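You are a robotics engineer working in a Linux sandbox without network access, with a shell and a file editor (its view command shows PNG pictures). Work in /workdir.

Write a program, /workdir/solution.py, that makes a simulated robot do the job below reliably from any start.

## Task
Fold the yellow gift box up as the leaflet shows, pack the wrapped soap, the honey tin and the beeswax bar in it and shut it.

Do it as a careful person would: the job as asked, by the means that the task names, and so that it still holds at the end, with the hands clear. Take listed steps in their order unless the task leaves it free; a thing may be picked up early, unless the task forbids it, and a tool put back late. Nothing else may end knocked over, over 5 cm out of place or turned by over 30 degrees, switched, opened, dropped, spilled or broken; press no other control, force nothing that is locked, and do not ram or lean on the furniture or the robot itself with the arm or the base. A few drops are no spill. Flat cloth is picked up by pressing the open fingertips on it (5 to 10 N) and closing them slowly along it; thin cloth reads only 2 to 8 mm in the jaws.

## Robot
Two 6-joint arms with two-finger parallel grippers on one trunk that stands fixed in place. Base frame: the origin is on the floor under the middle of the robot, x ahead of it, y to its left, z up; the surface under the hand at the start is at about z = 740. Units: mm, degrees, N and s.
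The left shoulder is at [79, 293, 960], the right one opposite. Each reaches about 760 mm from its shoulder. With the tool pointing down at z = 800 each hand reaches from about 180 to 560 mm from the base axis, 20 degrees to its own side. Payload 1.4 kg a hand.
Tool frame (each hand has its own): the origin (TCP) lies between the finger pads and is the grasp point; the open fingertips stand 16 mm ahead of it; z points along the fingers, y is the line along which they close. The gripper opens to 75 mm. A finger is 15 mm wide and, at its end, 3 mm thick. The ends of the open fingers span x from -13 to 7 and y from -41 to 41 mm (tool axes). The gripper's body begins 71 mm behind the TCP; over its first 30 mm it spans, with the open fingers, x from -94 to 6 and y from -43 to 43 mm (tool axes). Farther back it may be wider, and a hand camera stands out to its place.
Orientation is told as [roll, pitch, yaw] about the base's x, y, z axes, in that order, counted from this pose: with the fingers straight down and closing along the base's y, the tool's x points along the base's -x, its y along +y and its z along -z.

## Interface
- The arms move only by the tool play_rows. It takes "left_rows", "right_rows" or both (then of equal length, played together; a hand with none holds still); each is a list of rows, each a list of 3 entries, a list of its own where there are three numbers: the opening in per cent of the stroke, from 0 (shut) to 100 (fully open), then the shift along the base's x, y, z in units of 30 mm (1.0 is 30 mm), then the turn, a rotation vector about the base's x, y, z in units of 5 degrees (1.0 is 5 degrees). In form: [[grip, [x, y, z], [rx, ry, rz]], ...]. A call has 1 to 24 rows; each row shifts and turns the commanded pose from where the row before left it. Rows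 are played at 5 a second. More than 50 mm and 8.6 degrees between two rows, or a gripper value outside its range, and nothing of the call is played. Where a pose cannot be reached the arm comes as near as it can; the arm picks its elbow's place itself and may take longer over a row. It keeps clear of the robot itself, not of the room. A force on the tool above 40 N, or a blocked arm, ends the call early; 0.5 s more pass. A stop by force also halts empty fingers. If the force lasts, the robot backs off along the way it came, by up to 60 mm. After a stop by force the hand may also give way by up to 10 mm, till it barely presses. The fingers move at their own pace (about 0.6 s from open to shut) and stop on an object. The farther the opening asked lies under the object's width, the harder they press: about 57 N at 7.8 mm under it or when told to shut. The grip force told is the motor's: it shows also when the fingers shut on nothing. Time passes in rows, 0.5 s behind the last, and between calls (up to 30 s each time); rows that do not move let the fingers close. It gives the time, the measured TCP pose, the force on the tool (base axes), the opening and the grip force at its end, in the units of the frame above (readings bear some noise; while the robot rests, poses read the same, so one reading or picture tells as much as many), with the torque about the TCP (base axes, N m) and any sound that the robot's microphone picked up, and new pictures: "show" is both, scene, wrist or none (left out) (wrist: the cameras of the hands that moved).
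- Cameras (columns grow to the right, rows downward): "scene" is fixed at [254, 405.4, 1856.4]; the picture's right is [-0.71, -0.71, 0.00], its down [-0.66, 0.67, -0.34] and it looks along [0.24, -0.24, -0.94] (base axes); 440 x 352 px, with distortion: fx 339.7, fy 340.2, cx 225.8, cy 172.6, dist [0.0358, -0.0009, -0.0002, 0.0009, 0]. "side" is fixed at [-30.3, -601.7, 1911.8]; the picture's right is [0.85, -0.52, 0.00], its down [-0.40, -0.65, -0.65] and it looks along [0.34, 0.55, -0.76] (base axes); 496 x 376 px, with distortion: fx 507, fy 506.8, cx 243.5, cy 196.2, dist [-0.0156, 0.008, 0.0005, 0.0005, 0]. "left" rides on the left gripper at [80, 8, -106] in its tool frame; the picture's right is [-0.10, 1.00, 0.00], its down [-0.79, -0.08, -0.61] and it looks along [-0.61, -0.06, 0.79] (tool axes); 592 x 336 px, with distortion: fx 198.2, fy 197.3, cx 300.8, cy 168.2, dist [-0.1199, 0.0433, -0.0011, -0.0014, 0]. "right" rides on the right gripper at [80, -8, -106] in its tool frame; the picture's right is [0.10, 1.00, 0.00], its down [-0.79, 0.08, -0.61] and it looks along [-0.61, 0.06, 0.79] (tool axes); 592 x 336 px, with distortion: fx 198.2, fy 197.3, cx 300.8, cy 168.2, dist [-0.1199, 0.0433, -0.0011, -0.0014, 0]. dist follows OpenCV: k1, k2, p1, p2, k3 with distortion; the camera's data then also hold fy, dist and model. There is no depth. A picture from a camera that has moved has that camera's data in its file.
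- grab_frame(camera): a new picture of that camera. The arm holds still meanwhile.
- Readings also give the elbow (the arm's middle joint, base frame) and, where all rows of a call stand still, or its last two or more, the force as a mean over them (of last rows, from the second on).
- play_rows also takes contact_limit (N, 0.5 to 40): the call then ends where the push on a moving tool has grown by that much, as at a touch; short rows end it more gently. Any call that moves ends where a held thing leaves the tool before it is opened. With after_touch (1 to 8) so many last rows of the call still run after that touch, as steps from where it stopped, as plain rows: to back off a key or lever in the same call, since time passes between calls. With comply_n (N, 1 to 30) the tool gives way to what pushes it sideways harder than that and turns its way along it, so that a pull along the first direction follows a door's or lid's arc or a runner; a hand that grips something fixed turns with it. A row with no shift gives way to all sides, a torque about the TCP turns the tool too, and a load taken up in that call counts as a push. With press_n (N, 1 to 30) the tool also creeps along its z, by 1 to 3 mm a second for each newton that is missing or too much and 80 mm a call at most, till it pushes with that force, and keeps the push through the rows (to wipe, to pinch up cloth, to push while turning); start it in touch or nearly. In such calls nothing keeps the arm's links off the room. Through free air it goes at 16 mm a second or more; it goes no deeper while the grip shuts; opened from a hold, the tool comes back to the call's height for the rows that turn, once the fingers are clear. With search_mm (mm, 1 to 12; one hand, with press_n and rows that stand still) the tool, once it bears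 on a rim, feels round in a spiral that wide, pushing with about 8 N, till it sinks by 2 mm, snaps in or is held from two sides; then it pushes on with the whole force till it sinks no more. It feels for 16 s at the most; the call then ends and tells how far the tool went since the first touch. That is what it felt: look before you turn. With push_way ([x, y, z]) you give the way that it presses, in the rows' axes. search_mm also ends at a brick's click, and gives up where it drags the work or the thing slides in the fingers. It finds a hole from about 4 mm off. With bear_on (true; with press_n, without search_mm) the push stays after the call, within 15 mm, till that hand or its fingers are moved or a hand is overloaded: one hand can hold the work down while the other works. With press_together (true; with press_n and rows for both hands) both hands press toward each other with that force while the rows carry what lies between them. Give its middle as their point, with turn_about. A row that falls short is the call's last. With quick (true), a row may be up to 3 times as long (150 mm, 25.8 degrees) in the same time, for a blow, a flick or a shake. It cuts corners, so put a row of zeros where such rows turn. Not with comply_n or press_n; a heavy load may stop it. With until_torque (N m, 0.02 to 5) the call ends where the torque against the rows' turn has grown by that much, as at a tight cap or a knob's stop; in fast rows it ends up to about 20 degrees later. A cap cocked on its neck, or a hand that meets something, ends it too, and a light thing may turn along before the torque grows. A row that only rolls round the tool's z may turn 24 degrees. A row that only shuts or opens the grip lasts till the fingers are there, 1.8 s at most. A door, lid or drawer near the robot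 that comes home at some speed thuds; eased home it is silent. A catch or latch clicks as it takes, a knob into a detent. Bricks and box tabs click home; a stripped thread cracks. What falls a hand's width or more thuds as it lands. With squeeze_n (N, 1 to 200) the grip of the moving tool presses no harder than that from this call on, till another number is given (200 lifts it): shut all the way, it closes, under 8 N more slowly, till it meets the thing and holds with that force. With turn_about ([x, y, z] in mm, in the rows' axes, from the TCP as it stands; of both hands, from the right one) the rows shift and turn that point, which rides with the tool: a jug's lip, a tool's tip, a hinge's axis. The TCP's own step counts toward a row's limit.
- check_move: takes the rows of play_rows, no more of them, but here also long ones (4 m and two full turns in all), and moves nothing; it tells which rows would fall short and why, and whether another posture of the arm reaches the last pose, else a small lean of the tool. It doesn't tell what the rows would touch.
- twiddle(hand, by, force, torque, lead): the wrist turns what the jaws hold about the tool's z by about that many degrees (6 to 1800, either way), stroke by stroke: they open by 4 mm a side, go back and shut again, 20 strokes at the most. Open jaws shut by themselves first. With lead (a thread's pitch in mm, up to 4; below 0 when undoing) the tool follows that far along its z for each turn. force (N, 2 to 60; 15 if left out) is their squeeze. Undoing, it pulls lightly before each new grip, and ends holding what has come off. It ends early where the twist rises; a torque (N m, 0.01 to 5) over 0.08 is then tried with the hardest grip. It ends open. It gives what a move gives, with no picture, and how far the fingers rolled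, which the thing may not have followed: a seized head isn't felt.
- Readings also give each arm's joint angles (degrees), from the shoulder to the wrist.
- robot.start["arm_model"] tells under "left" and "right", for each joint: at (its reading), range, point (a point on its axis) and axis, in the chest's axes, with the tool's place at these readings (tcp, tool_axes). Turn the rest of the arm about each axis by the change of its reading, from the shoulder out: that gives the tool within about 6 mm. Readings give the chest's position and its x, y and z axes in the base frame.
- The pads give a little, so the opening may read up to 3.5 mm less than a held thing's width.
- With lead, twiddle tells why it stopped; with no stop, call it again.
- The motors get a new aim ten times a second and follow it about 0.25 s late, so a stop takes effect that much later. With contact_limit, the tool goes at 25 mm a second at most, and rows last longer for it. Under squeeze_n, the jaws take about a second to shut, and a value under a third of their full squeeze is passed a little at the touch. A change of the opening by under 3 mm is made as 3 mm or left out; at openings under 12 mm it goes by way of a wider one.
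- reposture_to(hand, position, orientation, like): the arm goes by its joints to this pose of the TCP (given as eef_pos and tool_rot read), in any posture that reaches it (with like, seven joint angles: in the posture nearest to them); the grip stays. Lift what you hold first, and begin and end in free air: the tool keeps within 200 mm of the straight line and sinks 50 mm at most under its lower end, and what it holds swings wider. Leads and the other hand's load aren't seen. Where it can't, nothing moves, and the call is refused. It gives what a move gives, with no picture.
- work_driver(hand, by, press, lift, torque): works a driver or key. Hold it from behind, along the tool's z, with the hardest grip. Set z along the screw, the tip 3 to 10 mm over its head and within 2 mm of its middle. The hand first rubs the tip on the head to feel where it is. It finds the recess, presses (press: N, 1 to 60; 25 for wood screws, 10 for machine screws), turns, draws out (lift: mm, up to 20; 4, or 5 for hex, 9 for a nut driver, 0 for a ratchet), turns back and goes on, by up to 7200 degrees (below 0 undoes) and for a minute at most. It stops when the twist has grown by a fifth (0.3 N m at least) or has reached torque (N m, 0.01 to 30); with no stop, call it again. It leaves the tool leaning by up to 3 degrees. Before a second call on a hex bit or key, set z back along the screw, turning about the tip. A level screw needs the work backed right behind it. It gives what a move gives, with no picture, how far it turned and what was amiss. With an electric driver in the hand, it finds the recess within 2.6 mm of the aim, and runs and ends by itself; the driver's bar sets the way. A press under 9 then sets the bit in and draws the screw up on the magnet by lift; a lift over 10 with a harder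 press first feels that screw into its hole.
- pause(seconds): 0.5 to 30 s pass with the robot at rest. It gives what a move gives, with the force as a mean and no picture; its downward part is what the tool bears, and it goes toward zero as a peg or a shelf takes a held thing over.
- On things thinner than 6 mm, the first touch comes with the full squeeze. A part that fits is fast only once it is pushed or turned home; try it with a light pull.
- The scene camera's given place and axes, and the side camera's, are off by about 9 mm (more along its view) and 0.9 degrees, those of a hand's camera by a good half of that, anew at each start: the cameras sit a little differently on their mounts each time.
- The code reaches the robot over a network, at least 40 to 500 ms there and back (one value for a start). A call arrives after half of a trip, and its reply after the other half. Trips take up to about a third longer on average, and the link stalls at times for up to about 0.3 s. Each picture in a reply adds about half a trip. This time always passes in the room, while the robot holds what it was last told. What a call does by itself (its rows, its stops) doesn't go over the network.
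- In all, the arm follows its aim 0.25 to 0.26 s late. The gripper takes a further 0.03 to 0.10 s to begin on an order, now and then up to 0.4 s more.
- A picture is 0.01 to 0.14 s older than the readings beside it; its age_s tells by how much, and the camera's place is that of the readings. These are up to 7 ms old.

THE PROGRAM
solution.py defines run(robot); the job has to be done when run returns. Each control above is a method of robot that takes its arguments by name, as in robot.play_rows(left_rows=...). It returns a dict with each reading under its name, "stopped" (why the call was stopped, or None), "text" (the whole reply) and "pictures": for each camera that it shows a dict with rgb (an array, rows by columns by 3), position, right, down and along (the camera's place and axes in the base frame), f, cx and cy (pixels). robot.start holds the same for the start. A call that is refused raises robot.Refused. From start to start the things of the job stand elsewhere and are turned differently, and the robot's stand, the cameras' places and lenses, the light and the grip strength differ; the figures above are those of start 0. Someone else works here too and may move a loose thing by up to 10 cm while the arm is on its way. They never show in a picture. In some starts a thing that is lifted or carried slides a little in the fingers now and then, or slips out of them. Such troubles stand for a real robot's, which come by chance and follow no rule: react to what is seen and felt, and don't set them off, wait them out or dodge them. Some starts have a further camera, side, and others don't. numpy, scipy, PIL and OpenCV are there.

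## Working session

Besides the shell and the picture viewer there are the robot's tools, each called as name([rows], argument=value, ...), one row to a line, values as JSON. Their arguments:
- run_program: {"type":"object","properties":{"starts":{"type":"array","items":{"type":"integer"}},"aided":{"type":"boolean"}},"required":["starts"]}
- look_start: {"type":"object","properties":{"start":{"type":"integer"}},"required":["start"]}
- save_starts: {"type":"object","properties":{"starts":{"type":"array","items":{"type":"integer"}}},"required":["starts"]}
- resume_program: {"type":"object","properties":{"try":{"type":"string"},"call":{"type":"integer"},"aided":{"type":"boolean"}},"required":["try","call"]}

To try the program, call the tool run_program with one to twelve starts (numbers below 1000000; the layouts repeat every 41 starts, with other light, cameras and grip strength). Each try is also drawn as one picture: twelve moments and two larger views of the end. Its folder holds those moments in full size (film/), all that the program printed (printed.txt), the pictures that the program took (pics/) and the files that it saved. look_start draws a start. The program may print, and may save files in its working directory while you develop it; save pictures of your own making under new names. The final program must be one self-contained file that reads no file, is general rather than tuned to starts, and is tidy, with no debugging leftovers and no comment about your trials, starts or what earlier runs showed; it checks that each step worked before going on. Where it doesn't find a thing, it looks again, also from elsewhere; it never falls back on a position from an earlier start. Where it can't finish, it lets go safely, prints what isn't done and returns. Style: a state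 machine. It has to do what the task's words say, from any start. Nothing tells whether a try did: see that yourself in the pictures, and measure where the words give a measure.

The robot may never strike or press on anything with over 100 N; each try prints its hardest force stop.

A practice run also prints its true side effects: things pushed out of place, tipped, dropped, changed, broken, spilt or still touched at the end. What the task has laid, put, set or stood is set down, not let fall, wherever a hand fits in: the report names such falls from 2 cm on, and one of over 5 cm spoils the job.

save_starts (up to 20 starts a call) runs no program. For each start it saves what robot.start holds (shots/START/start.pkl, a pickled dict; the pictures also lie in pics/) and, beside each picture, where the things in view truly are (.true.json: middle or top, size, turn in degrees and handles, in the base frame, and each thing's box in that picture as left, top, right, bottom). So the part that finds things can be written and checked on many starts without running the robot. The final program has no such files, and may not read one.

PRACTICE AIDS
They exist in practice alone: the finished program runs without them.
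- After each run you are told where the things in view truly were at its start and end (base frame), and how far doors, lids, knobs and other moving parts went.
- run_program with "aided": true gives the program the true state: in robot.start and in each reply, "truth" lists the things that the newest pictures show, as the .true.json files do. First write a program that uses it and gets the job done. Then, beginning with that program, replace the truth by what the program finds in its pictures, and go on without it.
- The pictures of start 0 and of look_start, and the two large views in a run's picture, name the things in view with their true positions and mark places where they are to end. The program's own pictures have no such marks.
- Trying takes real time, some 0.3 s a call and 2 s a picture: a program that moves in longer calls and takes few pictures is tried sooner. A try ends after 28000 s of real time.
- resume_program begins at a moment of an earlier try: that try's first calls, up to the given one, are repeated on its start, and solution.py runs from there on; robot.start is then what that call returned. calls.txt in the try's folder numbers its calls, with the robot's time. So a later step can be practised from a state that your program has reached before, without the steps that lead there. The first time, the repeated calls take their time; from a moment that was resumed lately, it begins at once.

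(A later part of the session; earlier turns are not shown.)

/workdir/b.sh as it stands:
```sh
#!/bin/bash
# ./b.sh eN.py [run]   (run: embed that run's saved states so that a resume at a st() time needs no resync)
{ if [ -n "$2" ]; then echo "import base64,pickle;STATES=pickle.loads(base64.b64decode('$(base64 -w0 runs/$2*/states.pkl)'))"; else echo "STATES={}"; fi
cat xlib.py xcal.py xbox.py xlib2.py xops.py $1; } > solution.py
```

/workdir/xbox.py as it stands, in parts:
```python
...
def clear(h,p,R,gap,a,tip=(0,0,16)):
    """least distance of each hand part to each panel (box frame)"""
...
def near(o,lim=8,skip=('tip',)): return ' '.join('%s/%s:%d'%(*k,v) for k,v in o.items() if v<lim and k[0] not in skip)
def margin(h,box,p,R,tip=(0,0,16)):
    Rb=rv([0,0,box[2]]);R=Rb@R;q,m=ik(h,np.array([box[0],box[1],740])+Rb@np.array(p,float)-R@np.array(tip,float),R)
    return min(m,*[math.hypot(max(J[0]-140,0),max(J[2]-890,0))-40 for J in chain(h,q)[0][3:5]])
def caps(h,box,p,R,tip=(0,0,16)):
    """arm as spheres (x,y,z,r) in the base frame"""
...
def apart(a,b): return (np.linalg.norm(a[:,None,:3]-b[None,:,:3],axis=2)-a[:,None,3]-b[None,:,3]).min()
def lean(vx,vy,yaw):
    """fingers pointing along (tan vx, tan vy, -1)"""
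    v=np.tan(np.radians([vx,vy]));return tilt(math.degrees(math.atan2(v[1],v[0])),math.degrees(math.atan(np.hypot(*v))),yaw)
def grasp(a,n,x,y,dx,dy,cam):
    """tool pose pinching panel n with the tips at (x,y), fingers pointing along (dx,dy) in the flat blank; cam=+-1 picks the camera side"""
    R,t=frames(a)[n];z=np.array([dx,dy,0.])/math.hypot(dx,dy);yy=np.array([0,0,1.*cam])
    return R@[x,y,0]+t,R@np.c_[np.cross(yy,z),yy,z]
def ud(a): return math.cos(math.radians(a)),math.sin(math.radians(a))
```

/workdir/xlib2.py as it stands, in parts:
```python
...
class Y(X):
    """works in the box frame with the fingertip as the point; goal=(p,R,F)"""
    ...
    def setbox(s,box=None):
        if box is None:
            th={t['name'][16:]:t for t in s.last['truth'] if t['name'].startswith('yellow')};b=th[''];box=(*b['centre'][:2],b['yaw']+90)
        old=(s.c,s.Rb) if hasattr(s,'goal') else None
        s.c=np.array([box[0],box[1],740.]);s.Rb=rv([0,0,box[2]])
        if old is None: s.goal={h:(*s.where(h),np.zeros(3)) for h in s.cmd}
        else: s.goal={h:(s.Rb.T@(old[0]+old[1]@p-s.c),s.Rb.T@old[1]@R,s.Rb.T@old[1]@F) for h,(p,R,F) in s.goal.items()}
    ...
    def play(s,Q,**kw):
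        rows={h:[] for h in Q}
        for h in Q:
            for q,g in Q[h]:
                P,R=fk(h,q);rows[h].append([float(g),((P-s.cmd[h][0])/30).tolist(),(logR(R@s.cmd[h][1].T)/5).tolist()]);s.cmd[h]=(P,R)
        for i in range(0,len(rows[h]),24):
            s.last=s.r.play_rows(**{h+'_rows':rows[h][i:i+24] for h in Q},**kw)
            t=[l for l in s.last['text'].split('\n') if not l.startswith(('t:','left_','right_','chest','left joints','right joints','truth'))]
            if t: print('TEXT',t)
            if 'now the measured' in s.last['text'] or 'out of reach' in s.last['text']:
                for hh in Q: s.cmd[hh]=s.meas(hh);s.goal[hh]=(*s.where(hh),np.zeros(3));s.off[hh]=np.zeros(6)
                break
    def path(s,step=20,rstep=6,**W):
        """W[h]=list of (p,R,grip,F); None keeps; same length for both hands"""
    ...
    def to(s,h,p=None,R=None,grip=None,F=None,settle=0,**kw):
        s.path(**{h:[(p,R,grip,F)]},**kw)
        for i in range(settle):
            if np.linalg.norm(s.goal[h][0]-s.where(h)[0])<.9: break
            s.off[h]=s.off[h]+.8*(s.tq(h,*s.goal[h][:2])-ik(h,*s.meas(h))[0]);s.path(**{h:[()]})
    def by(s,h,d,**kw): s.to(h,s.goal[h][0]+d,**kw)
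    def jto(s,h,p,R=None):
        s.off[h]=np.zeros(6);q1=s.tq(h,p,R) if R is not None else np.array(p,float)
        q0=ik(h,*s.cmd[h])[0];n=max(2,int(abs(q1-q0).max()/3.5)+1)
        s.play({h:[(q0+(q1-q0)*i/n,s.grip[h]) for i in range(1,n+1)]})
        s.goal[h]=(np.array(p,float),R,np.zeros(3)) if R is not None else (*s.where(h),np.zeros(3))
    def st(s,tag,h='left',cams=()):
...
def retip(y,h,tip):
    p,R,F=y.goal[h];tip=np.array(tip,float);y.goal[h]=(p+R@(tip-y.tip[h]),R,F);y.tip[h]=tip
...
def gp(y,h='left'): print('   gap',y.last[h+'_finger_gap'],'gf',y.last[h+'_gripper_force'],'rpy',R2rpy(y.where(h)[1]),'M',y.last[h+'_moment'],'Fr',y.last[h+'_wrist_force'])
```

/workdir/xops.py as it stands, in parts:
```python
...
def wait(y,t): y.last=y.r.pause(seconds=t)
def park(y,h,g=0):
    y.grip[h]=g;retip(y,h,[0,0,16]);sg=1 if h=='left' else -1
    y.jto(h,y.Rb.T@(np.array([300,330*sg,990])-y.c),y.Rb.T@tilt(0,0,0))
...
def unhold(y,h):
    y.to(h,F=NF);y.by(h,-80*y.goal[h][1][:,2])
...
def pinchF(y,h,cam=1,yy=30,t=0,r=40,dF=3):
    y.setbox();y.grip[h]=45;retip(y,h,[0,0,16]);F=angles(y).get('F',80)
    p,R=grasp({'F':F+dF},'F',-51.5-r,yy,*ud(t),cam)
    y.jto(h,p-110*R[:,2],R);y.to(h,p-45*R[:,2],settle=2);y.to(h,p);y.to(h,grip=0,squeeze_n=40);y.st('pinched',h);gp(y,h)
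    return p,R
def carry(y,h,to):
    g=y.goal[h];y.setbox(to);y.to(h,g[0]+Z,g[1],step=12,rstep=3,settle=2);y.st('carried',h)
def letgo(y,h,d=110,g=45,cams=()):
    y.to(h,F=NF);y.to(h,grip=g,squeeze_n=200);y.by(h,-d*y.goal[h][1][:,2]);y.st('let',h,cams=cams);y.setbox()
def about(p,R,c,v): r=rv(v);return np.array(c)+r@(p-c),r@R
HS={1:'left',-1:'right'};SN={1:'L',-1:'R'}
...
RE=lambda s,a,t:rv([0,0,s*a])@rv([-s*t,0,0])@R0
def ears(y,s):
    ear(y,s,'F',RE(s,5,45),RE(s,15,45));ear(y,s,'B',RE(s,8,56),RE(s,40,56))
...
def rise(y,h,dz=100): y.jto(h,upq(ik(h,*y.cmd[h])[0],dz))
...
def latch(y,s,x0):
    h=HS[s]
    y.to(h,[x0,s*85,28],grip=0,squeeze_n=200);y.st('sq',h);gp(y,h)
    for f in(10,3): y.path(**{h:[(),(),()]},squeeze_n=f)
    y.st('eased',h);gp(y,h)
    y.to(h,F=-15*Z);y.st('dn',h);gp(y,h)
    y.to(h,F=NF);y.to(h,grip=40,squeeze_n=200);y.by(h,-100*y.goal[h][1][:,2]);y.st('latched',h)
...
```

resume_program(try="016_start0", call=9, aided=true)

```text
start 0: the program ran to its end; ended at 93 s after 62 calls; force stops 2, the hardest at 54 N; side effects: none; picture: runs/038_start0/film.png
truly, at the start (base frame, mm): yellow gift box middle [371.0, 201.0, 741.0], turned -100.0 degrees; wrapped soap middle [510.0, -228.0, 756.0], turned -108.0 degrees; yellow gift box inside top [375.0, 200.0, 743.0], turned -100.0 degrees; honey tin middle [338.0, -181.0, 757.0], turned -105.0 degrees; beeswax bar middle [425.0, -204.0, 756.0], turned -101.0 degrees; goods board middle [425.0, -204.0, 744.0], turned -105.0 degrees; yellow gift box front wall middle [284.0, 216.0, 741.0], turned to 0.0 degrees (shut 90.0, open 0.0); yellow gift box back wall middle [458.0, 186.0, 741.0], turned to -0.0 degrees (shut 90.0, open 0.0); yellow gift box right outer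 wall middle [349.0, 78.0, 741.0], turned to -0.0 degrees (shut 90.0, open 0.0); yellow gift box right front ear middle [267.0, 110.0, 741.0], turned to -0.0 degrees (shut 90.0, open 0.0); yellow gift box right back ear middle [437.0, 80.0, 741.0], turned to 0.0 degrees (shut 90.0, open 0.0); yellow gift box left front ear middle [304.0, 322.0, 741.0], turned to -0.0 degrees (shut 90.0, open 0.0); yellow gift box left outer wall middle [392.0, 324.0, 741.0], turned to -0.0 degrees (shut 90.0, open 0.0); yellow gift box right wall top middle [342.0, 39.0, 741.0], turned to 0.0 degrees (shut 90.0, open 0.0); yellow gift box left back ear middle [474.0, 292.0, 741.0], turned to 0.0 degrees (shut 90.0, open 0.0); yellow gift box left wall top middle [399.0, 363.0, 741.0], turned to 0.0 degrees (shut 90.0, open 0.0)
truly, at the end (base frame, mm): yellow gift box middle [435.0, 173.0, 742.0], turned -101.0 degrees; wrapped soap middle [510.0, -228.0, 756.0], turned -108.0 degrees; yellow gift box inside top [439.0, 172.0, 743.0], turned -101.0 degrees; honey tin middle [338.0, -181.0, 757.0], turned -105.0 degrees; beeswax bar middle [425.0, -204.0, 756.0], turned -101.0 degrees; yellow gift box right outer wall middle [411.0, 50.0, 742.0], turned to -0.0 degrees (shut 90.0, open 0.0); yellow gift box right wall top middle [404.0, 11.0, 742.0], turned to 0.2 degrees (shut 90.0, open 0.0); yellow gift box right inner wall middle [397.0, -27.0, 742.0], turned to -0.0 degrees (shut 90.0, open 0.0); yellow gift box front wall middle [348.0, 189.0, 742.0], turned to -0.0 degrees (shut 90.0, open 0.0); yellow gift box right front ear middle [330.0, 83.0, 742.0], turned to 0.0 degrees (shut 90.0, open 0.0); yellow gift box right back ear middle [500.0, 51.0, 742.0], turned to 0.0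 degrees (shut 90.0, open 0.0); yellow gift box left front ear middle [370.0, 295.0, 742.0], turned to 0.0 degrees (shut 90.0, open 0.0); yellow gift box left outer wall middle [458.0, 296.0, 742.0], turned to -0.0 degrees (shut 90.0, open 0.0); yellow gift box back wall middle [521.0, 156.0, 742.0], turned to 0.0 degrees (shut 90.0, open 0.0); yellow gift box right lid wing middle [586.0, 39.0, 742.0], turned to 0.0 degrees (shut 90.0, open 0.0); yellow gift box left wall top middle [465.0, 335.0, 742.0], turned to 0.0 degrees (shut 90.0, open 0.0)
truly, parts that move: yellow gift box front wall turns from 90 (shut) to 0 (open) degrees: 0 at the start, 0 to 0 on the way, -0 at the end; yellow gift box back wall turns from 90 (shut) to 0 (open) degrees: -0 at the start, -0 to -0 on the way, 0 at the end; yellow gift box right outer wall turns from 90 (shut) to 0 (open) degrees: -0 at the start, -0 to -0 on the way, -0 at the end; yellow gift box right front ear turns from 90 (shut) to 0 (open) degrees: -0 at the start, -0 to -0 on the way, 0 at the end; yellow gift box right back ear turns from 90 (shut) to 0 (open) degrees: 0 at the start, 0 to 0 on the way, 0 at the end; yellow gift box left front ear turns from 90 (shut) to 0 (open) degrees: -0 at the start, -0 to -0 on the way, 0 at the end; yellow gift box left outer wall turns from 90 (shut) to 0 (open) degrees: -0 at the start, -0 to -0 on the way, -0 at the end; yellow gift box right wall top turns from 90 (shut) to 0 (open) degrees: 0 at the start, 0 to 0.2 on the way, 0.2 at the end
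] F [0. 0. 0.]  (407, 179, 742, -9, 0)
TEXT ['stops so far: 2, the hardest at 54 N']
59.1_up l [-133.6   35.     7.4] goal [-125.   35.    8.] F [  9.9  -3.4 -11.4]  (407, 179, 742, -9, 0)
TEXT ['stops so far: 2, the hardest at 54 N']
TEXT ['stops so far: 2, the hardest at 54 N']
TEXT ['stops so far: 2, the hardest at 54 N']
TEXT ['stops so far: 2, the hardest at 54 N']
TEXT ['stops so far: 2, the hardest at 54 N']
TEXT ['stops so far: 2, the hardest at 54 N']
TEXT ['stops so far: 2, the hardest at 54 N']
67.1_ebefore l [-136.9   35.9    1.6] goal [-133.   35.    0.] F [ 0.1 -0.4 -2.7]  (407, 179, 742, -9, 0)
TEXT ['stops so far: 2, the hardest at 54 N']
68.2_in l [-123.8   35.5    3.6] goal [-125.   35.    0.] F [ 3.4 -0.3 -2.6]  (407, 179, 742, -9, 0)
TEXT ['stops so far: 2, the hardest at 54 N']
69.5_up l [-90.6  33.1  18.8] goal [-125.   35.    8.] F [-4.3  0.9  8.9]  (410, 179, 742, -9, 0)
TEXT ['stops so far: 2, the hardest at 54 N']
TEXT ['stops so far: 2, the hardest at 54 N']
TEXT ['stops so far: 2, the hardest at 54 N']
TEXT ['stops so far: 2, the hardest at 54 N']
TEXT ['stops so far: 2, the hardest at 54 N']
TEXT ['stops so far: 2, the hardest at 54 N']
TEXT ['stops so far: 2, the hardest at 54 N']
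77.9_fbefore l [-135.9   35.2    1.8] goal [-133.   35.    0.] F [-0.6  0.7  0.7]  (410, 179, 742, -9, 0)
TEXT ['stops so far: 2, the hardest at 54 N']
79.0_in l [-134.3   34.4    2.2] goal [-125.   35.    0.] F [ 7.  -2.1 -6.5]  (410, 179, 742, -9, 0)
TEXT ['stops so far: 2, the hardest at 54 N']
80.3_up l [-95.8  41.4  19. ] goal [-125.   35.    8.] F [-2.2  1.4  4.5]  (410, 179, 742, -9, 0)
TEXT ['stops so far: 2, the hardest at 54 N']
TEXT ['stops so far: 2, the hardest at 54 N']
UNREACH left [-135, 35, 50] [ 15.8  -9.  156.6  28.5  88.2 179.6]
TEXT ['stops so far: 2, the hardest at 54 N']
TEXT ['stops so far: 2, the hardest at 54 N']
TEXT ['stops so far: 2, the hardest at 54 N']
TEXT ['stops so far: 2, the hardest at 54 N']
TEXT ['stops so far: 2, the hardest at 54 N']
88.7_gbefore l [-134.3   35.2    3.5] goal [-133.   35.    0.] F [ 0.2 -0.2 -2.1]  (410, 179, 742, -9, 0)
TEXT ['stops so far: 2, the hardest at 54 N']
89.8_in l [-99.4  36.    1.5] goal [-125.   35.    0.] F [0.7 0.4 1.5]  (431, 174, 742, -10, 0)
TEXT ['stops so far: 2, the hardest at 54 N']
91.1_up l [-93.1  35.7   9. ] goal [-125.   35.    8.] F [-0.8  1.   5.5]  (435, 173, 742, -11, 0)
TEXT ['stops so far: 2, the hardest at 54 N']
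TEXT ['stops so far: 2, the hardest at 54 N']
```

```bash
cd /workdir; grep -v "stops so far: .*\]$" runs/038*/printed.txt | cut -c1-170 | head -20; grep "stopped\|force" runs/038*/printed.txt | head -4 | cut -c1-400; cat runs/038*/calls.txt | sed -n 10,30p
```

```text
31.6_hold r [   9.1 -133.7   -2.2] goal [  10. -130.    3.] F [ -0.2   1.1 -19.9]  (407, 179, 741, -9, 0)
37.1_abefore l [-136.5   35.3    0.5] goal [-133.   35.    0.] F [ 3.1 -2.  -8.8]  (407, 179, 742, -9, 0)
38.2_in l [-134.7   34.6    0.8] goal [-125.   35.    0.] F [  9.5  -3.3 -14.2]  (407, 179, 741, -9, 0)
39.5_up l [-95.2  36.9  18.2] goal [-125.   35.    8.] F [ 0.8 -0.2 -0.3]  (407, 179, 741, -9, 0)
47.2_bbefore l [-139.4   34.2    0.5] goal [-133.   35.    0.] F [ 2.6 -1.3 -4.9]  (407, 179, 741, -9, 0)
48.4_in l [-138.1   33.8    0.7] goal [-125.   35.    0.] F [ 15.5  -5.9 -22.5]  (407, 179, 741, -9, 0)
49.7_up l [-97.3  36.3  21.9] goal [-125.   35.    8.] F [-1.4  1.2  3.9]  (407, 179, 742, -9, 0)
56.3_dbefore l [-136.    35.1    7.8] goal [-136.    35.1    7.8] F [0. 0. 0.]  (407, 179, 742, -9, 0)
57.5_in l [-135.7   35.3    7.6] goal [-135.7   35.3    7.6] F [0. 0. 0.]  (407, 179, 742, -9, 0)
59.1_up l [-133.6   35.     7.4] goal [-125.   35.    8.] F [  9.9  -3.4 -11.4]  (407, 179, 742, -9, 0)
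67.1_ebefore l [-136.9   35.9    1.6] goal [-133.   35.    0.] F [ 0.1 -0.4 -2.7]  (407, 179, 742, -9, 0)
68.2_in l [-123.8   35.5    3.6] goal [-125.   35.    0.] F [ 3.4 -0.3 -2.6]  (407, 179, 742, -9, 0)
69.5_up l [-90.6  33.1  18.8] goal [-125.   35.    8.] F [-4.3  0.9  8.9]  (410, 179, 742, -9, 0)
77.9_fbefore l [-135.9   35.2    1.8] goal [-133.   35.    0.] F [-0.6  0.7  0.7]  (410, 179, 742, -9, 0)
79.0_in l [-134.3   34.4    2.2] goal [-125.   35.    0.] F [ 7.  -2.1 -6.5]  (410, 179, 742, -9, 0)
80.3_up l [-95.8  41.4  19. ] goal [-125.   35.    8.] F [-2.2  1.4  4.5]  (410, 179, 742, -9, 0)
UNREACH left [-135, 35, 50] [ 15.8  -9.  156.6  28.5  88.2 179.6]
88.7_gbefore l [-134.3   35.2    3.5] goal [-133.   35.    0.] F [ 0.2 -0.2 -2.1]  (410, 179, 742, -9, 0)
89.8_in l [-99.4  36.    1.5] goal [-125.   35.    0.] F [0.7 0.4 1.5]  (431, 174, 742, -10, 0)
91.1_up l [-93.1  35.7   9. ] goal [-125.   35.    8.] F [-0.8  1.   5.5]  (435, 173, 742, -11, 0)
TEXT ['stops so far: 1, the hardest at 46 N', 'stopped in row 1 (left hand): the force on the tool passed its limit at 46 N (the readings are from after the stop); the commanded pose is now the measured one']
TEXT ['stops so far: 2, the hardest at 54 N', 'stopped in row 2 (left hand): the force on the tool passed its limit at 54 N (the readings are from after the stop); the commanded pose is now the measured one']
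10 14.8 s reposture_to
11 15.7 s reposture_to
12 20.8 s play_rows
13 25.1 s play_rows
14 26.6 s play_rows
15 27.5 s play_rows
16 28.4 s play_rows
17 29.3 s play_rows
18 31.6 s play_rows
19 33.1 s play_rows
20 34.4 s play_rows
21 35.3 s play_rows
22 36.2 s play_rows
23 37.1 s play_rows
24 38.2 s play_rows
25 39.5 s play_rows
26 40.6 s play_rows
27 41.7 s play_rows
28 43.2 s play_rows
29 44.5 s play_rows
30 45.4 s play_rows
```

View /workdir/runs/038_start0/film.png

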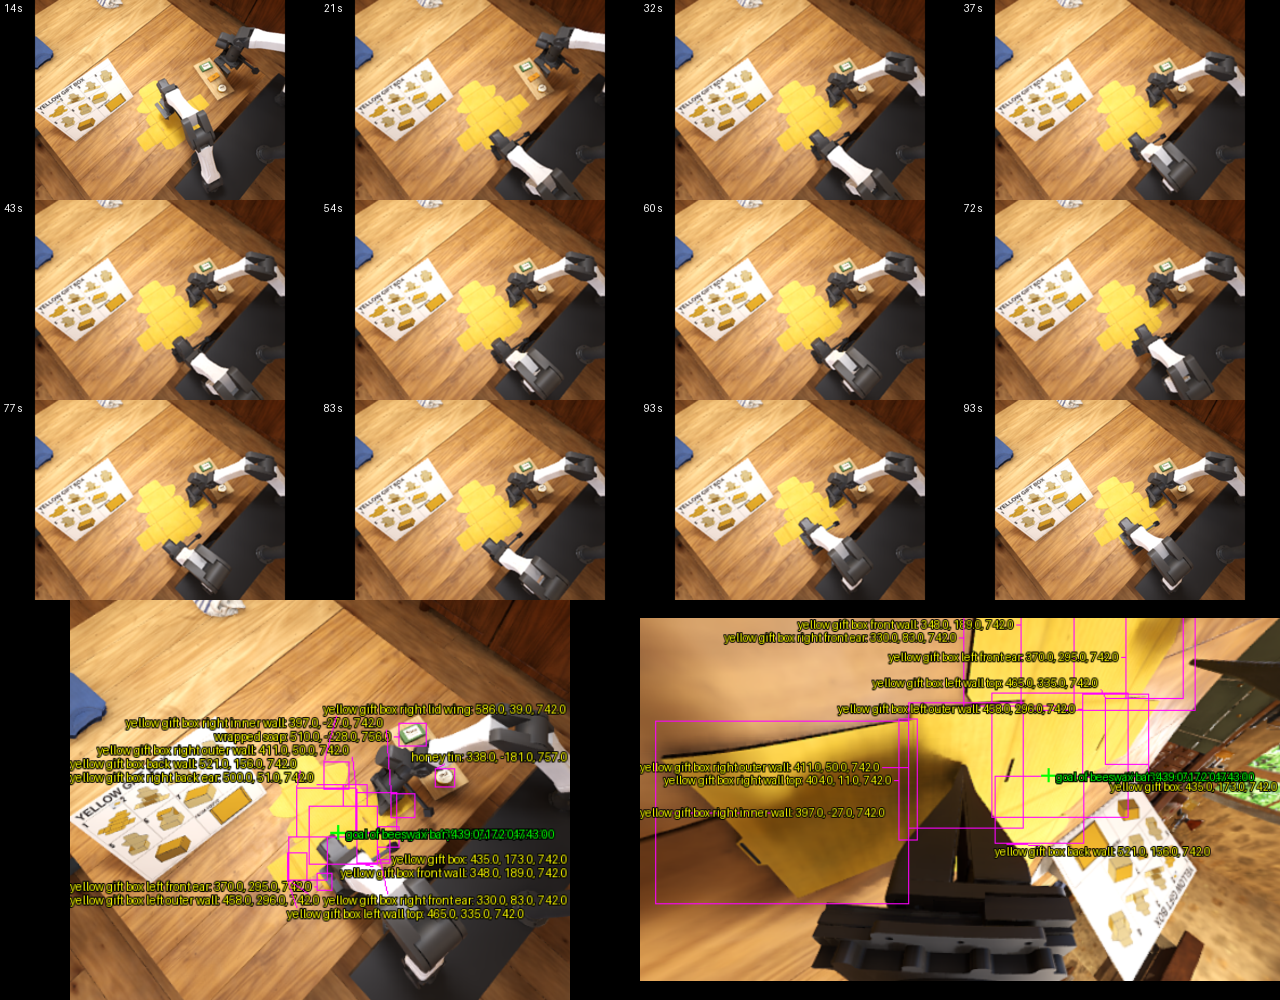

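```bash
cd /workdir
sed -i "s/'right joints','truth'))\]/'right joints','truth','stops so far'))]/" xlib2.py
cat >> xops.py <<'E'
def tiltp(s,al,p,R): return about(np.array(p,float),R,[0,88*s,0],[-al*s,0,0])
def fork(y,s,pF,G,al=14,w=12):
    """s: side of the worker; G(w) its grasp on the flat flap bent by w"""
    h=HS[s];o=HS[-s];y.to(o,F=NF);y.to(o,*tiltp(-s,al,*pF),rstep=3);y.st('tilted',o)
    y.grip[h]=66;retip(y,h,[0,0,16]);p,R0_=tiltp(-s,al,*G(0));R=tiltp(-s,al,*G(w))[1];u=R0_[:,2]
    y.jto(h,p-70*u-60*R[:,2]+30*Z,R);y.to(h,p-70*u,settle=1);y.to(h,p);y.st('forked',h,cams=[h])
    y.to(h,*tiltp(-s,al,*G(w)),grip=0,squeeze_n=50);y.st('pinch',h);gp(y,h)
def backwall(y,pF,top=110):
    G=lambda a,w:grasp({'B':a,'RW':w},'RW',172,-92,*ud(105),1)
    fork(y,-1,pF,lambda w:G(0,w));h='right'
    S=((12,12,13),(25,8,9),(40,4,3),(55,0,0))
    y.path(right=[tiltp(1,al,*G(a,w)) for a,w,al in S],left=[tiltp(1,al,*pF) for a,w,al in S]);y.st('55',h)
    y.to('left',F=-6*Z)
    y.path(right=[(*G(a,0),None,-3*Z) for a in(70,85,100,top)]);y.st('top',h);y.to(h,settle=1);wait(y,7);y.st('top',h);y.off[h]*=0
    y.path(right=[(*G(a,0),None,NF) for a in(95,80,62)]);y.to(h,grip=45,squeeze_n=200);y.by(h,-80*y.goal[h][1][:,2]);y.st('back',h,cams=['left'])
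def flap(y,s,pF,top=92,be=25):
    h=HS[s];o=HS[-s];n=SN[s]
    G=lambda O,T:grasp({n+'O':O,n+'T':T,n+'I':T},n+'I',5,s*200,*ud(-s*(90-be)),-s)
    fork(y,s,pF,lambda w:G(w*.3,w*.35),al=12,w=14)
    S=((15,6,10),(30,5,5),(45,3,0))
    y.path(**{h:[tiltp(-s,al,*G(a,w)) for a,w,al in S],o:[tiltp(-s,al,*pF) for a,w,al in S]});y.st('45',h);y.to(o,F=-6*Z)
    y.path(**{h:[G(a,0) for a in(60,75,top)]});y.st('up',h);y.to(h,settle=1);wait(y,4);y.st('up',h)
    y.off[h]*=0;y.path(**{h:[G(a,0) for a in(80,65,52)]});y.to(h,grip=45,squeeze_n=200);y.by(h,-70*y.goal[h][1][:,2]);y.st('raised',h)
E
cat > o6.py <<'E'
for f in('xlib','xcal','xbox'): exec(open(f+'.py').read())
exec(open('xops.py').read())
pF=grasp({'F':89},'F',-93.5,50,*ud(-30),1)
G=lambda a,w:grasp({'B':a,'RW':w},'RW',172,-92,*ud(105),1)
W=[tiltp(1,14,*G(0,12))];W=[(W[0][0]-70*W[0][1][:,2],W[0][1])]+W+[G(55,0),G(110,0)]
G2=lambda O,T:grasp({'RO':O,'RT':T,'RI':T},'RI',5,-200,*ud(65),1)
V=[tiltp(1,12,*G2(4,5))];V=[(V[0][0]-70*V[0][1][:,2],V[0][1])]+V+[G2(45,3),G2(92,0)]
E=[(np.array([-76,-121,26.]),RE(-1,5,45)),(np.array([-25,-64,26.]),RE(-1,15,45)),(np.array([85,-121,26.]),RE(-1,8,56)),(np.array([35,-64,36.]),RE(-1,40,56))]
print(near(clear('left',*pF,3,{'F':89,'B':110}),15))
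for b in[(430,250,-15),(400,220,-10),(400,200,0),(420,220,5),(390,260,5),(430,180,-5)]:
    print(b,int(margin('left',b,*pF)),int(margin('left',b,*tiltp(1,14,*pF))),*[[int(margin('right',b,*w)) for w in X_] for X_ in(W,V,E)],[int(apart(caps('right',b,*w),caps('left',b,*pF))) for w in W[2:]+V[2:]+E])
E
python o6.py; tail -3 runs/033*/printed.txt | cut -c1-200; tail -1 runs/033*/calls.txt
```

```text
fing/F:0 fing/LFe:7 body/Lid:2 body/Tk:-1 body/LW:7
(430, 250, -15) -1 -14 [-20, -36, 34, 36] [21, 25, 49, -54] [42, 35, 49, 18] [172, 108, 180, 43, 159, 103, 200, 85]
(400, 220, -10) 9 -4 [-28, -34, 28, 33] [16, 21, 50, -11] [48, 39, 54, 22] [172, 108, 180, 43, 159, 103, 200, 85]
(400, 200, 0) 27 12 [-112, -103, 18, 40] [28, 33, 55, 10] [57, 52, 44, 31] [172, 108, 180, 43, 159, 103, 200, 85]
(420, 220, 5) 29 16 [-176, -165, -30, 36] [43, 45, 69, -16] [54, 57, 25, 35] [172, 108, 180, 43, 159, 103, 200, 85]
(390, 260, 5) 19 3 [-153, -147, -17, 42] [39, 40, 68, -34] [57, 52, 31, 32] [172, 108, 180, 43, 159, 103, 200, 85]
(430, 180, -5) 24 11 [-99, -92, 19, 39] [26, 31, 54, 8] [57, 50, 46, 30] [172, 108, 180, 43, 159, 103, 200, 85]
121.4_front l [-97.3  33.3 110.6] goal [-100.   35.  110.] F [-0.2  0.6  0.3] F=88.2 LFe=-12.2 RFe=-12.2 (406, 179, 742, -9, 0)
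127.1_front l [-97.4  33.3 110.5] goal [-100.   35.  110.] F [-0.2  0.6  0.4] F=88.2 LFe=-12.2 RFe=-12.2 (406, 179, 742, -9, 0)
130.6_end l [-97.5  33.4 110.5] goal [-100.   35.  110.] F [-0.2  0.6  0.3] F=88.2 LFe=-12.2 RFe=-12.2 (406, 179, 742, -9, 0)
66 130.6 s play_rows
```

```bash
cd /workdir; cat > xvec.py <<'E'
def vmargin(h,B,W):
    """B: (M,3) box poses, W: list of (p,R); least margin per box pose and waypoint"""
    sg=1 if h=='left' else -1;c,s=np.cos(np.radians(B[:,2])),np.sin(np.radians(B[:,2]));o=np.zeros_like(c)
    Rb=np.array([[c,-s,o],[s,c,o],[o,o,o+1]]).transpose(2,0,1);p=np.array([w[0] for w in W]);R=np.einsum('mij,kjl->mkil',Rb,np.array([w[1] for w in W]))
    z,x=R[...,2],R[...,0];Wr=np.einsum('mij,kj->mki',Rb,p)+np.c_[B[:,:2],o+740][:,None]-182.5*z-44*x;D=Wr-[60,300*sg,960]
    az=np.arctan2(D[...,1],D[...,0]);ca,sa=np.cos(az),np.sin(az);pit=np.arctan2(-(z[...,0]*ca+z[...,1]*sa),-z[...,2]);roll=np.arcsin(np.clip(-z[...,0]*sa+z[...,1]*ca,-1,1))
    r=np.hypot(D[...,0],D[...,1])+73.8*np.sin(pit)-20;zz=D[...,2]+73.8*np.cos(pit);L=np.hypot(r,zz)
    q2=np.arctan2(r,zz)-np.arccos(np.clip((264**2+L*L-252.2**2)/(528*L),-1,1));q3=np.degrees(np.arctan2(r-264*np.sin(q2),zz-264*np.cos(q2))-q2)+13.76;q2=np.degrees(q2);q4=np.degrees(pit)+180-q2-q3
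    x0=np.stack([-np.cos(pit)*ca,-np.cos(pit)*sa,np.sin(pit)],-1);q6=np.degrees(np.arctan2((np.cross(x0,x)*z).sum(-1),(x0*x).sum(-1)))
    J4x=60+(r+20)*ca
    return np.min([(516-L)/2,q3-25,175-q3,88-abs(q4),88-abs(np.degrees(roll)),118-abs(q6),(np.hypot(np.maximum(Wr[...,0]-140,0),np.maximum(Wr[...,2]-890,0))-45)/2,(np.hypot(np.maximum(J4x-140,0),np.maximum(zz+70,0))-45)/2],0)
GRID=np.array([(x,y,a) for x in range(320,521,20) for y in range(40,381,20) for a in range(-60,61,10)],float)
def best(m,k=4): return ' '.join('%s:%d'%(tuple(map(int,GRID[i])),m[i]) for i in np.argsort(-m)[:k])+' n>8:%d'%(m>8).sum()
def back(w,d=70): return w[0]-d*w[1][:,2],w[1]
E
cat > o6.py <<'E'
for f in('xlib','xcal','xbox','xops','xvec'): exec(open(f+'.py').read())
H={}
for cam in(1,-1):
  for t in(0,15,30):
    pF=grasp({'F':89},'F',-93.5,45,*ud(-t),cam);H[cam,t]=vmargin('left',GRID,[back(pF,90),pF,tiltp(1,14,*pF)]).min(1)
hold=np.max(list(H.values()),0);print({k:(v>8).sum() for k,v in H.items()})
for cam in(1,-1):
  for a in(90,100,110):
    G=lambda b,w:grasp({'B':b,'RW':w,'Lid':-max(0,b-85)},'RW',172,-92,*ud(a),cam)
    W=[tiltp(1,14,*G(0,12))];W=[back(W[0])]+W+[tiltp(1,8,*G(40,4)),G(70,0),G(125,0),back(G(70,0))]
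    m=vmargin('right',GRID,W).min(1);print('wing',cam,a,best(np.minimum(m,hold)),(np.minimum(m,H[-1,0])>8).sum())
E=[(np.array([-76,-121,26.]),RE(-1,5,45)),(np.array([-25,-64,26.]),RE(-1,15,45)),(np.array([85,-121,26.]),RE(-1,8,56)),(np.array([35,-64,36.]),RE(-1,40,56))]
E+=[back(w) for w in E];e=vmargin('right',GRID,E).min(1);print('ears',best(np.minimum(e,hold)))
for cam in(1,-1):
  for be in(-10,5,25,40):
    G2=lambda O,T:grasp({'RO':O,'RT':T,'RI':T},'RI',5,-200,*ud(90-be),cam)
    V=[tiltp(1,12,*G2(4,5))];V=[back(V[0])]+V+[G2(45,3),G2(92,0),back(G2(50,0))]
    m=vmargin('right',GRID,V).min(1);print('flap',cam,be,best(np.minimum(np.minimum(m,e),hold)),(np.minimum(np.minimum(m,e),H[-1,0])>8).sum())
E
python o6.py
```

```text
{(1, 0): np.int64(1696), (1, 15): np.int64(1536), (1, 30): np.int64(1230), (-1, 0): np.int64(1444), (-1, 15): np.int64(1268), (-1, 30): np.int64(940)}
wing 1 90 (440, 380, -30):14 (480, 320, -30):14 (420, 380, -30):13 (460, 340, -30):13 n>8:68 68
wing 1 100 (420, 320, -30):27 (380, 360, -30):27 (400, 340, -30):27 (360, 300, -20):26 n>8:399 393
wing 1 110 (360, 240, -30):33 (360, 260, -30):33 (360, 280, -30):33 (360, 300, -30):32 n>8:536 535
wing -1 90 (360, 40, 10):-56 (340, 40, 10):-56 (480, 240, 0):-57 (480, 240, 10):-57 n>8:0 0
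wing -1 100 (340, 60, 20):-40 (320, 60, 20):-41 (320, 380, -60):-42 (320, 40, 20):-42 n>8:0 0
wing -1 110 (320, 380, -60):-30 (320, 360, -60):-30 (320, 340, -60):-30 (320, 320, -60):-30 n>8:0 0
ears (420, 140, 0):36 (400, 120, 0):36 (420, 120, 0):36 (400, 140, 0):35 n>8:570
flap 1 -10 (320, 60, 0):13 (340, 80, -10):13 (400, 40, -20):12 (420, 60, -30):12 n>8:35 25
flap 1 5 (320, 100, 10):24 (380, 40, 0):24 (340, 60, 10):23 (320, 80, 10):23 n>8:137 74
flap 1 25 (340, 160, 10):32 (420, 100, 0):31 (480, 40, -10):31 (360, 160, 10):31 n>8:196 95
flap 1 40 (320, 100, 20):26 (320, 120, 20):26 (320, 140, 20):26 (460, 60, 0):25 n>8:155 73
flap -1 -10 (500, 60, -40):3 (360, 180, -20):2 (340, 200, -20):2 (440, 120, -30):2 n>8:0 0
flap -1 5 (340, 220, -10):5 (500, 80, -30):4 (500, 100, -30):4 (440, 160, -20):4 n>8:0 0
flap -1 25 (500, 140, -20):7 (520, 140, -20):5 (420, 220, -10):4 (440, 200, -10):4 n>8:0 0
flap -1 40 (480, 220, -10):3 (480, 200, -10):1 (520, 160, -20):1 (500, 220, -10):0 n>8:0 0
```

```bash
cd /workdir; python - <<'E'
s=open('xops.py').read()
s=s.replace("def backwall(y,pF,top=110):\n    G=lambda a,w:grasp({'B':a,'RW':w},'RW',172","def backwall(y,pF,top=125):\n    G=lambda a,w:grasp({'B':a,'RW':w,'Lid':-max(0,a-82)},'RW',172")
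s=s.replace("for a in(70,85,100,top)])","for a in(70,85,100,112,top)])").replace("for a in(95,80,62)])","for a in(110,95,80,70)])")
s=s.replace("def flap(y,s,pF,top=92","def flap(y,s,pF,top=72").replace("for a in(60,75,top)]","for a in(60,top)]").replace("for a in(80,65,52)]","for a in(55,40)]")
open('xops.py','w').write(s)
E
cat > e21.py <<'E'
def run(robot):
    y=Y(robot);y.setbox()
    park(y,'right');y.by('left',60*Z)
    pF=pinchF(y,'left',-1,45,0,42,1)
    carry(y,'left',(400,280,-30))
    backwall(y,pF)
    rise(y,'right');park(y,'right')
    carry(y,'left',(400,170,0));y.to('left',pF[0],F=-8*Z)
    ears(y,-1)
    flap(y,-1,pF)
    rise(y,'right');y.st('end',cams=['left'])
E
./b.sh e21.py 033
```

```text
(no output)
```

resume_program(try="033_start0", call=66, aided=true)

```text
start 0: the program crashed; ended at 181 s after 25 calls; force stops 0; side effects: gift box front is still touched; gift box right dust is still touched; picture: runs/039_start0/film.png
truly, at the start (base frame, mm): yellow gift box middle [371.0, 201.0, 741.0], turned -100.0 degrees; wrapped soap middle [510.0, -228.0, 756.0], turned -108.0 degrees; yellow gift box inside top [375.0, 200.0, 743.0], turned -100.0 degrees; honey tin middle [338.0, -181.0, 757.0], turned -105.0 degrees; beeswax bar middle [425.0, -204.0, 756.0], turned -101.0 degrees; goods board middle [425.0, -204.0, 744.0], turned -105.0 degrees; yellow gift box front wall middle [284.0, 216.0, 741.0], turned to 0.0 degrees (shut 90.0, open 0.0); yellow gift box back wall middle [458.0, 186.0, 741.0], turned to -0.0 degrees (shut 90.0, open 0.0); yellow gift box right outer wall middle [349.0, 78.0, 741.0], turned to -0.0 degrees (shut 90.0, open 0.0); yellow gift box right front ear middle [267.0, 110.0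, 741.0], turned to -0.0 degrees (shut 90.0, open 0.0); yellow gift box right back ear middle [437.0, 80.0, 741.0], turned to 0.0 degrees (shut 90.0, open 0.0); yellow gift box left front ear middle [304.0, 322.0, 741.0], turned to -0.0 degrees (shut 90.0, open 0.0); yellow gift box left outer wall middle [392.0, 324.0, 741.0], turned to -0.0 degrees (shut 90.0, open 0.0); yellow gift box right wall top middle [342.0, 39.0, 741.0], turned to 0.0 degrees (shut 90.0, open 0.0); yellow gift box left back ear middle [474.0, 292.0, 741.0], turned to 0.0 degrees (shut 90.0, open 0.0); yellow gift box left wall top middle [399.0, 363.0, 741.0], turned to 0.0 degrees (shut 90.0, open 0.0)
truly, at the end (base frame, mm): yellow gift box middle [355.0, 309.0, 754.0], turned -123.0 degrees; wrapped soap middle [510.0, -228.0, 756.0], turned -108.0 degrees; yellow gift box inside top [358.0, 307.0, 756.0], turned -123.0 degrees; honey tin middle [338.0, -181.0, 757.0], turned -105.0 degrees; beeswax bar middle [425.0, -204.0, 756.0], turned -101.0 degrees; yellow gift box right lid wing middle [397.0, 159.0, 848.0], turned to 5.2 degrees (shut 90.0, open 0.0); yellow gift box front wall middle [318.0, 333.0, 777.0], turned to 113.2 degrees (shut 90.0, open 0.0); yellow gift box left front ear middle [372.0, 426.0, 777.0], turned to -11.2 degrees (shut 90.0, open 0.0); yellow gift box right back ear middle [365.0, 175.0, 782.0], turned to 0.0 degrees (shut 90.0, open 0.0); yellow gift box left outer wall middle [422.0, 414.0, 755.0], turned to 1.6 degrees (shut 90.0, open 0.0); yellow gift box lid middle [455.0, 244.0, 849.0], turned to 58.3 degrees (shut 90.0, open 0.0); yellow gift box left wall top middle [444.0, 448.0, 756.0], turned to 1.1 degrees (shut 90.0, open 0.0); yellow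 gift box back wall middle [424.0, 264.0, 783.0], turned to 13.0 degrees (shut 90.0, open 0.0); yellow gift box tuck flap middle [461.0, 241.0, 931.0], turned to -0.0 degrees (shut 90.0, open 0.0); yellow gift box left back ear middle [481.0, 356.0, 782.0], turned to 1.3 degrees (shut 90.0, open 0.0); yellow gift box right outer wall middle [287.0, 205.0, 756.0], turned to 3.1 degrees (shut 90.0, open 0.0)
truly, parts that move: yellow gift box front wall turns from 90 (shut) to 0 (open) degrees: 0 at the start, 0 to 148.7 on the way, 113.2 at the end; yellow gift box back wall turns from 90 (shut) to 0 (open) degrees: -0 at the start, -0.5 to 13 on the way, 13 at the end; yellow gift box right outer wall turns from 90 (shut) to 0 (open) degrees: -0 at the start, -0 to 3.2 on the way, 3.1 at the end; yellow gift box right front ear turns from 90 (shut) to 0 (open) degrees: -0 at the start, -27.8 to -0 on the way, -12.2 at the end; yellow gift box right back ear turns from 90 (shut) to 0 (open) degrees: 0 at the start, 0 to 0 on the way, 0 at the end; yellow gift box left front ear turns from 90 (shut) to 0 (open) degrees: -0 at the start, -27.8 to -0 on the way, -11.2 at the end; yellow gift box left outer wall turns from 90 (shut) to 0 (open) degrees: -0 at the start, -0 to 10.1 on the way, 1.6 at the end; yellow gift box right wall top turns from 90 (shut) to 0 (open) degrees: 0 at the start, 0 to 0.2 on the way, 0.2 at the end
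3  42.8] goal [-52.1  45.   43.5] F [-0.1 -0.1 -0.5] F=89.4 LFe=-12.2 RFe=-12.2 (406, 180, 742, -9, 0)
   gap 2.2 gf 35.3 rpy [-0.8 -0.2 90.1] M [0.02, 0.04, -0.01] Fr [-0.2, 0.4, -0.1]
148.7_carried l [-52.3  44.7  43.9] goal [-52.1  45.   44.5] F [-0.6  0.2  2.4] F=89.2 LFe=-12.2 RFe=-12.2 (400, 280, 742, -30, 0)
151.4_tilted l [-52.1  58.4  55.8] goal [-52.1  56.8  52.6] F [ 0.1 -0.   0.4] F=90.9 LBe=3.8 LFe=-12.3 LI=1.3 LO=10.0 LT=2.1 RFe=-12.2 (403, 285, 768, -30, 14)
162.3_forked r [172.3 -86.1  47.6] goal [172.  -86.3  45. ] F [-0.3  1.6 -0.3] F=90.9 LBe=3.8 LFe=-12.3 LO=10.1 LT=2.0 RFe=-12.2 (403, 285, 768, -30, 14)
164.2_pinch r [172.7 -82.5  51.8] goal [172.  -85.2  47.9] F [-0.3  0.6 -0.6] B=-0.5 F=89.8 LBe=6.7 LFe=-12.3 LO=10.1 LT=2.0 Lid=0.6 RFe=-12.2 RW=11.1 (403, 285, 767, -30, 13)
   gap 2.2 gf 56.7 rpy [65.4  6.  13.4] M [0.06, -0.1, -0.09] Fr [-1.9, 0.0, -2.6]
167.4_55 r [128.7 -90.6 104. ] goal [120.6 -92.  100.2] F [-0.9  3.5 -1.1] B=10.7 F=106.8 LBe=1.3 LFe=-11.2 LT=1.1 Lid=26.3 RFe=-12.2 (395, 290, 757, -32, 16)
171.3_top r [ 68.7 -97.5 105.8] goal [ 16.1 -92.  108.3] F [-6.2  4.2 -3.8] B=12.8 F=109.5 LBe=1.3 LFe=-11.2 LO=1.3 LT=1.1 Lid=58.8 RFe=-12.2 RO=3.2 RW=7.6 (369, 299, 754, -33, 14)
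180.8_top r [ 50.7 -95.  107. ] goal [ 16.1 -92.  108.3] F [-9.6  7.7 -5.3] B=13.0 F=113.2 LBe=1.3 LFe=-11.2 LO=1.6 LT=1.1 Lid=58.3 RO=3.1 RW=5.2 (355, 309, 754, -33, 14)
Traceback (most recent call last):
  File "solution.py", line 379, in run
    backwall(y,pF)
    ~~~~~~~~^^^^^^
  File "solution.py", line 365, in backwall
    y.path(right=[(*G(a,0),None,NF) for a in(110,95,80,70)]);y.to(h,grip=45,squeeze_n=200);y.by(h,-80*y.goal[h][1][:,2]);y.st('back',h,cams=['left'])
    ~~~~~~^^^^^^^^^^^^^^^^^^^^^^^^^^^^^^^^^^^^^^^^^^^^^^^^^^
  File "solution.py", line 229, in path
    s.play(Q,**kw)
    ~~~~~~^^^^^^^^
  File "solution.py", line 208, in play
    s.last=s.r.play_rows(**{h+'_rows':rows[h][i:i+24] for h in Q},**kw)
           ~~~~~~~~~~~~~^^^^^^^^^^^^^^^^^^^^^^^^^^^^^^^^^^^^^^^^^^^^^^^
Refused: row 1 steps farther than a row can; nothing moved
```

```bash
cd /workdir
cat >> xops.py <<'E'
def backwall(y,pF,top=135):
    G=lambda a,w:grasp({'B':a,'RW':w,'Lid':-max(0,a-100)},'RW',172,-92,*ud(105),1)
    fork(y,-1,pF,lambda w:G(0,w));h='right'
    S=((4,15,9),(9,18,4),(14,20,0))
    y.path(right=[tiltp(1,al,*G(a,w)) for a,w,al in S],left=[tiltp(1,al,*pF) for a,w,al in S]);y.st('low',h)
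    letgo(y,'left',70);hold(y,'left',(0,140),lean(20,-16,58),N=18);y.setbox()
    y.path(right=[(*G(a,w),None,f*np.array([-math.sin(math.radians(a)),0,math.cos(math.radians(a))])) for a,w,f in((30,12,.7),(50,4,1.2),(70,0,1.6),(90,0,2),(105,0,2.3),(120,0,2.8),(top,0,3.3))]);y.st('top',h);wait(y,7);y.st('top',h)
    y.path(right=[(*G(a,0),None,NF) for a in(120,105,90,74)]);y.to(h,grip=45,squeeze_n=200);y.by(h,-80*y.goal[h][1][:,2]);y.st('back',h)
    unhold(y,'left');y.st('end',cams=['left'])
E
cat > e21.py <<'E'
def run(robot):
    y=Y(robot);y.setbox()
    park(y,'right');y.by('left',60*Z)
    pF=pinchF(y,'left',-1,45,0,42,1)
    carry(y,'left',(400,280,-30))
    backwall(y,pF)
    rise(y,'right');park(y,'right');rise(y,'left')
    pF=pinchF(y,'left',-1,45,0,42,1)
    carry(y,'left',(400,170,0));y.to('left',pF[0],F=-8*Z)
    ears(y,-1)
    flap(y,-1,pF)
    rise(y,'right');y.st('end',cams=['left'])
E
./b.sh e21.py 033
```

```text
(no output)
```

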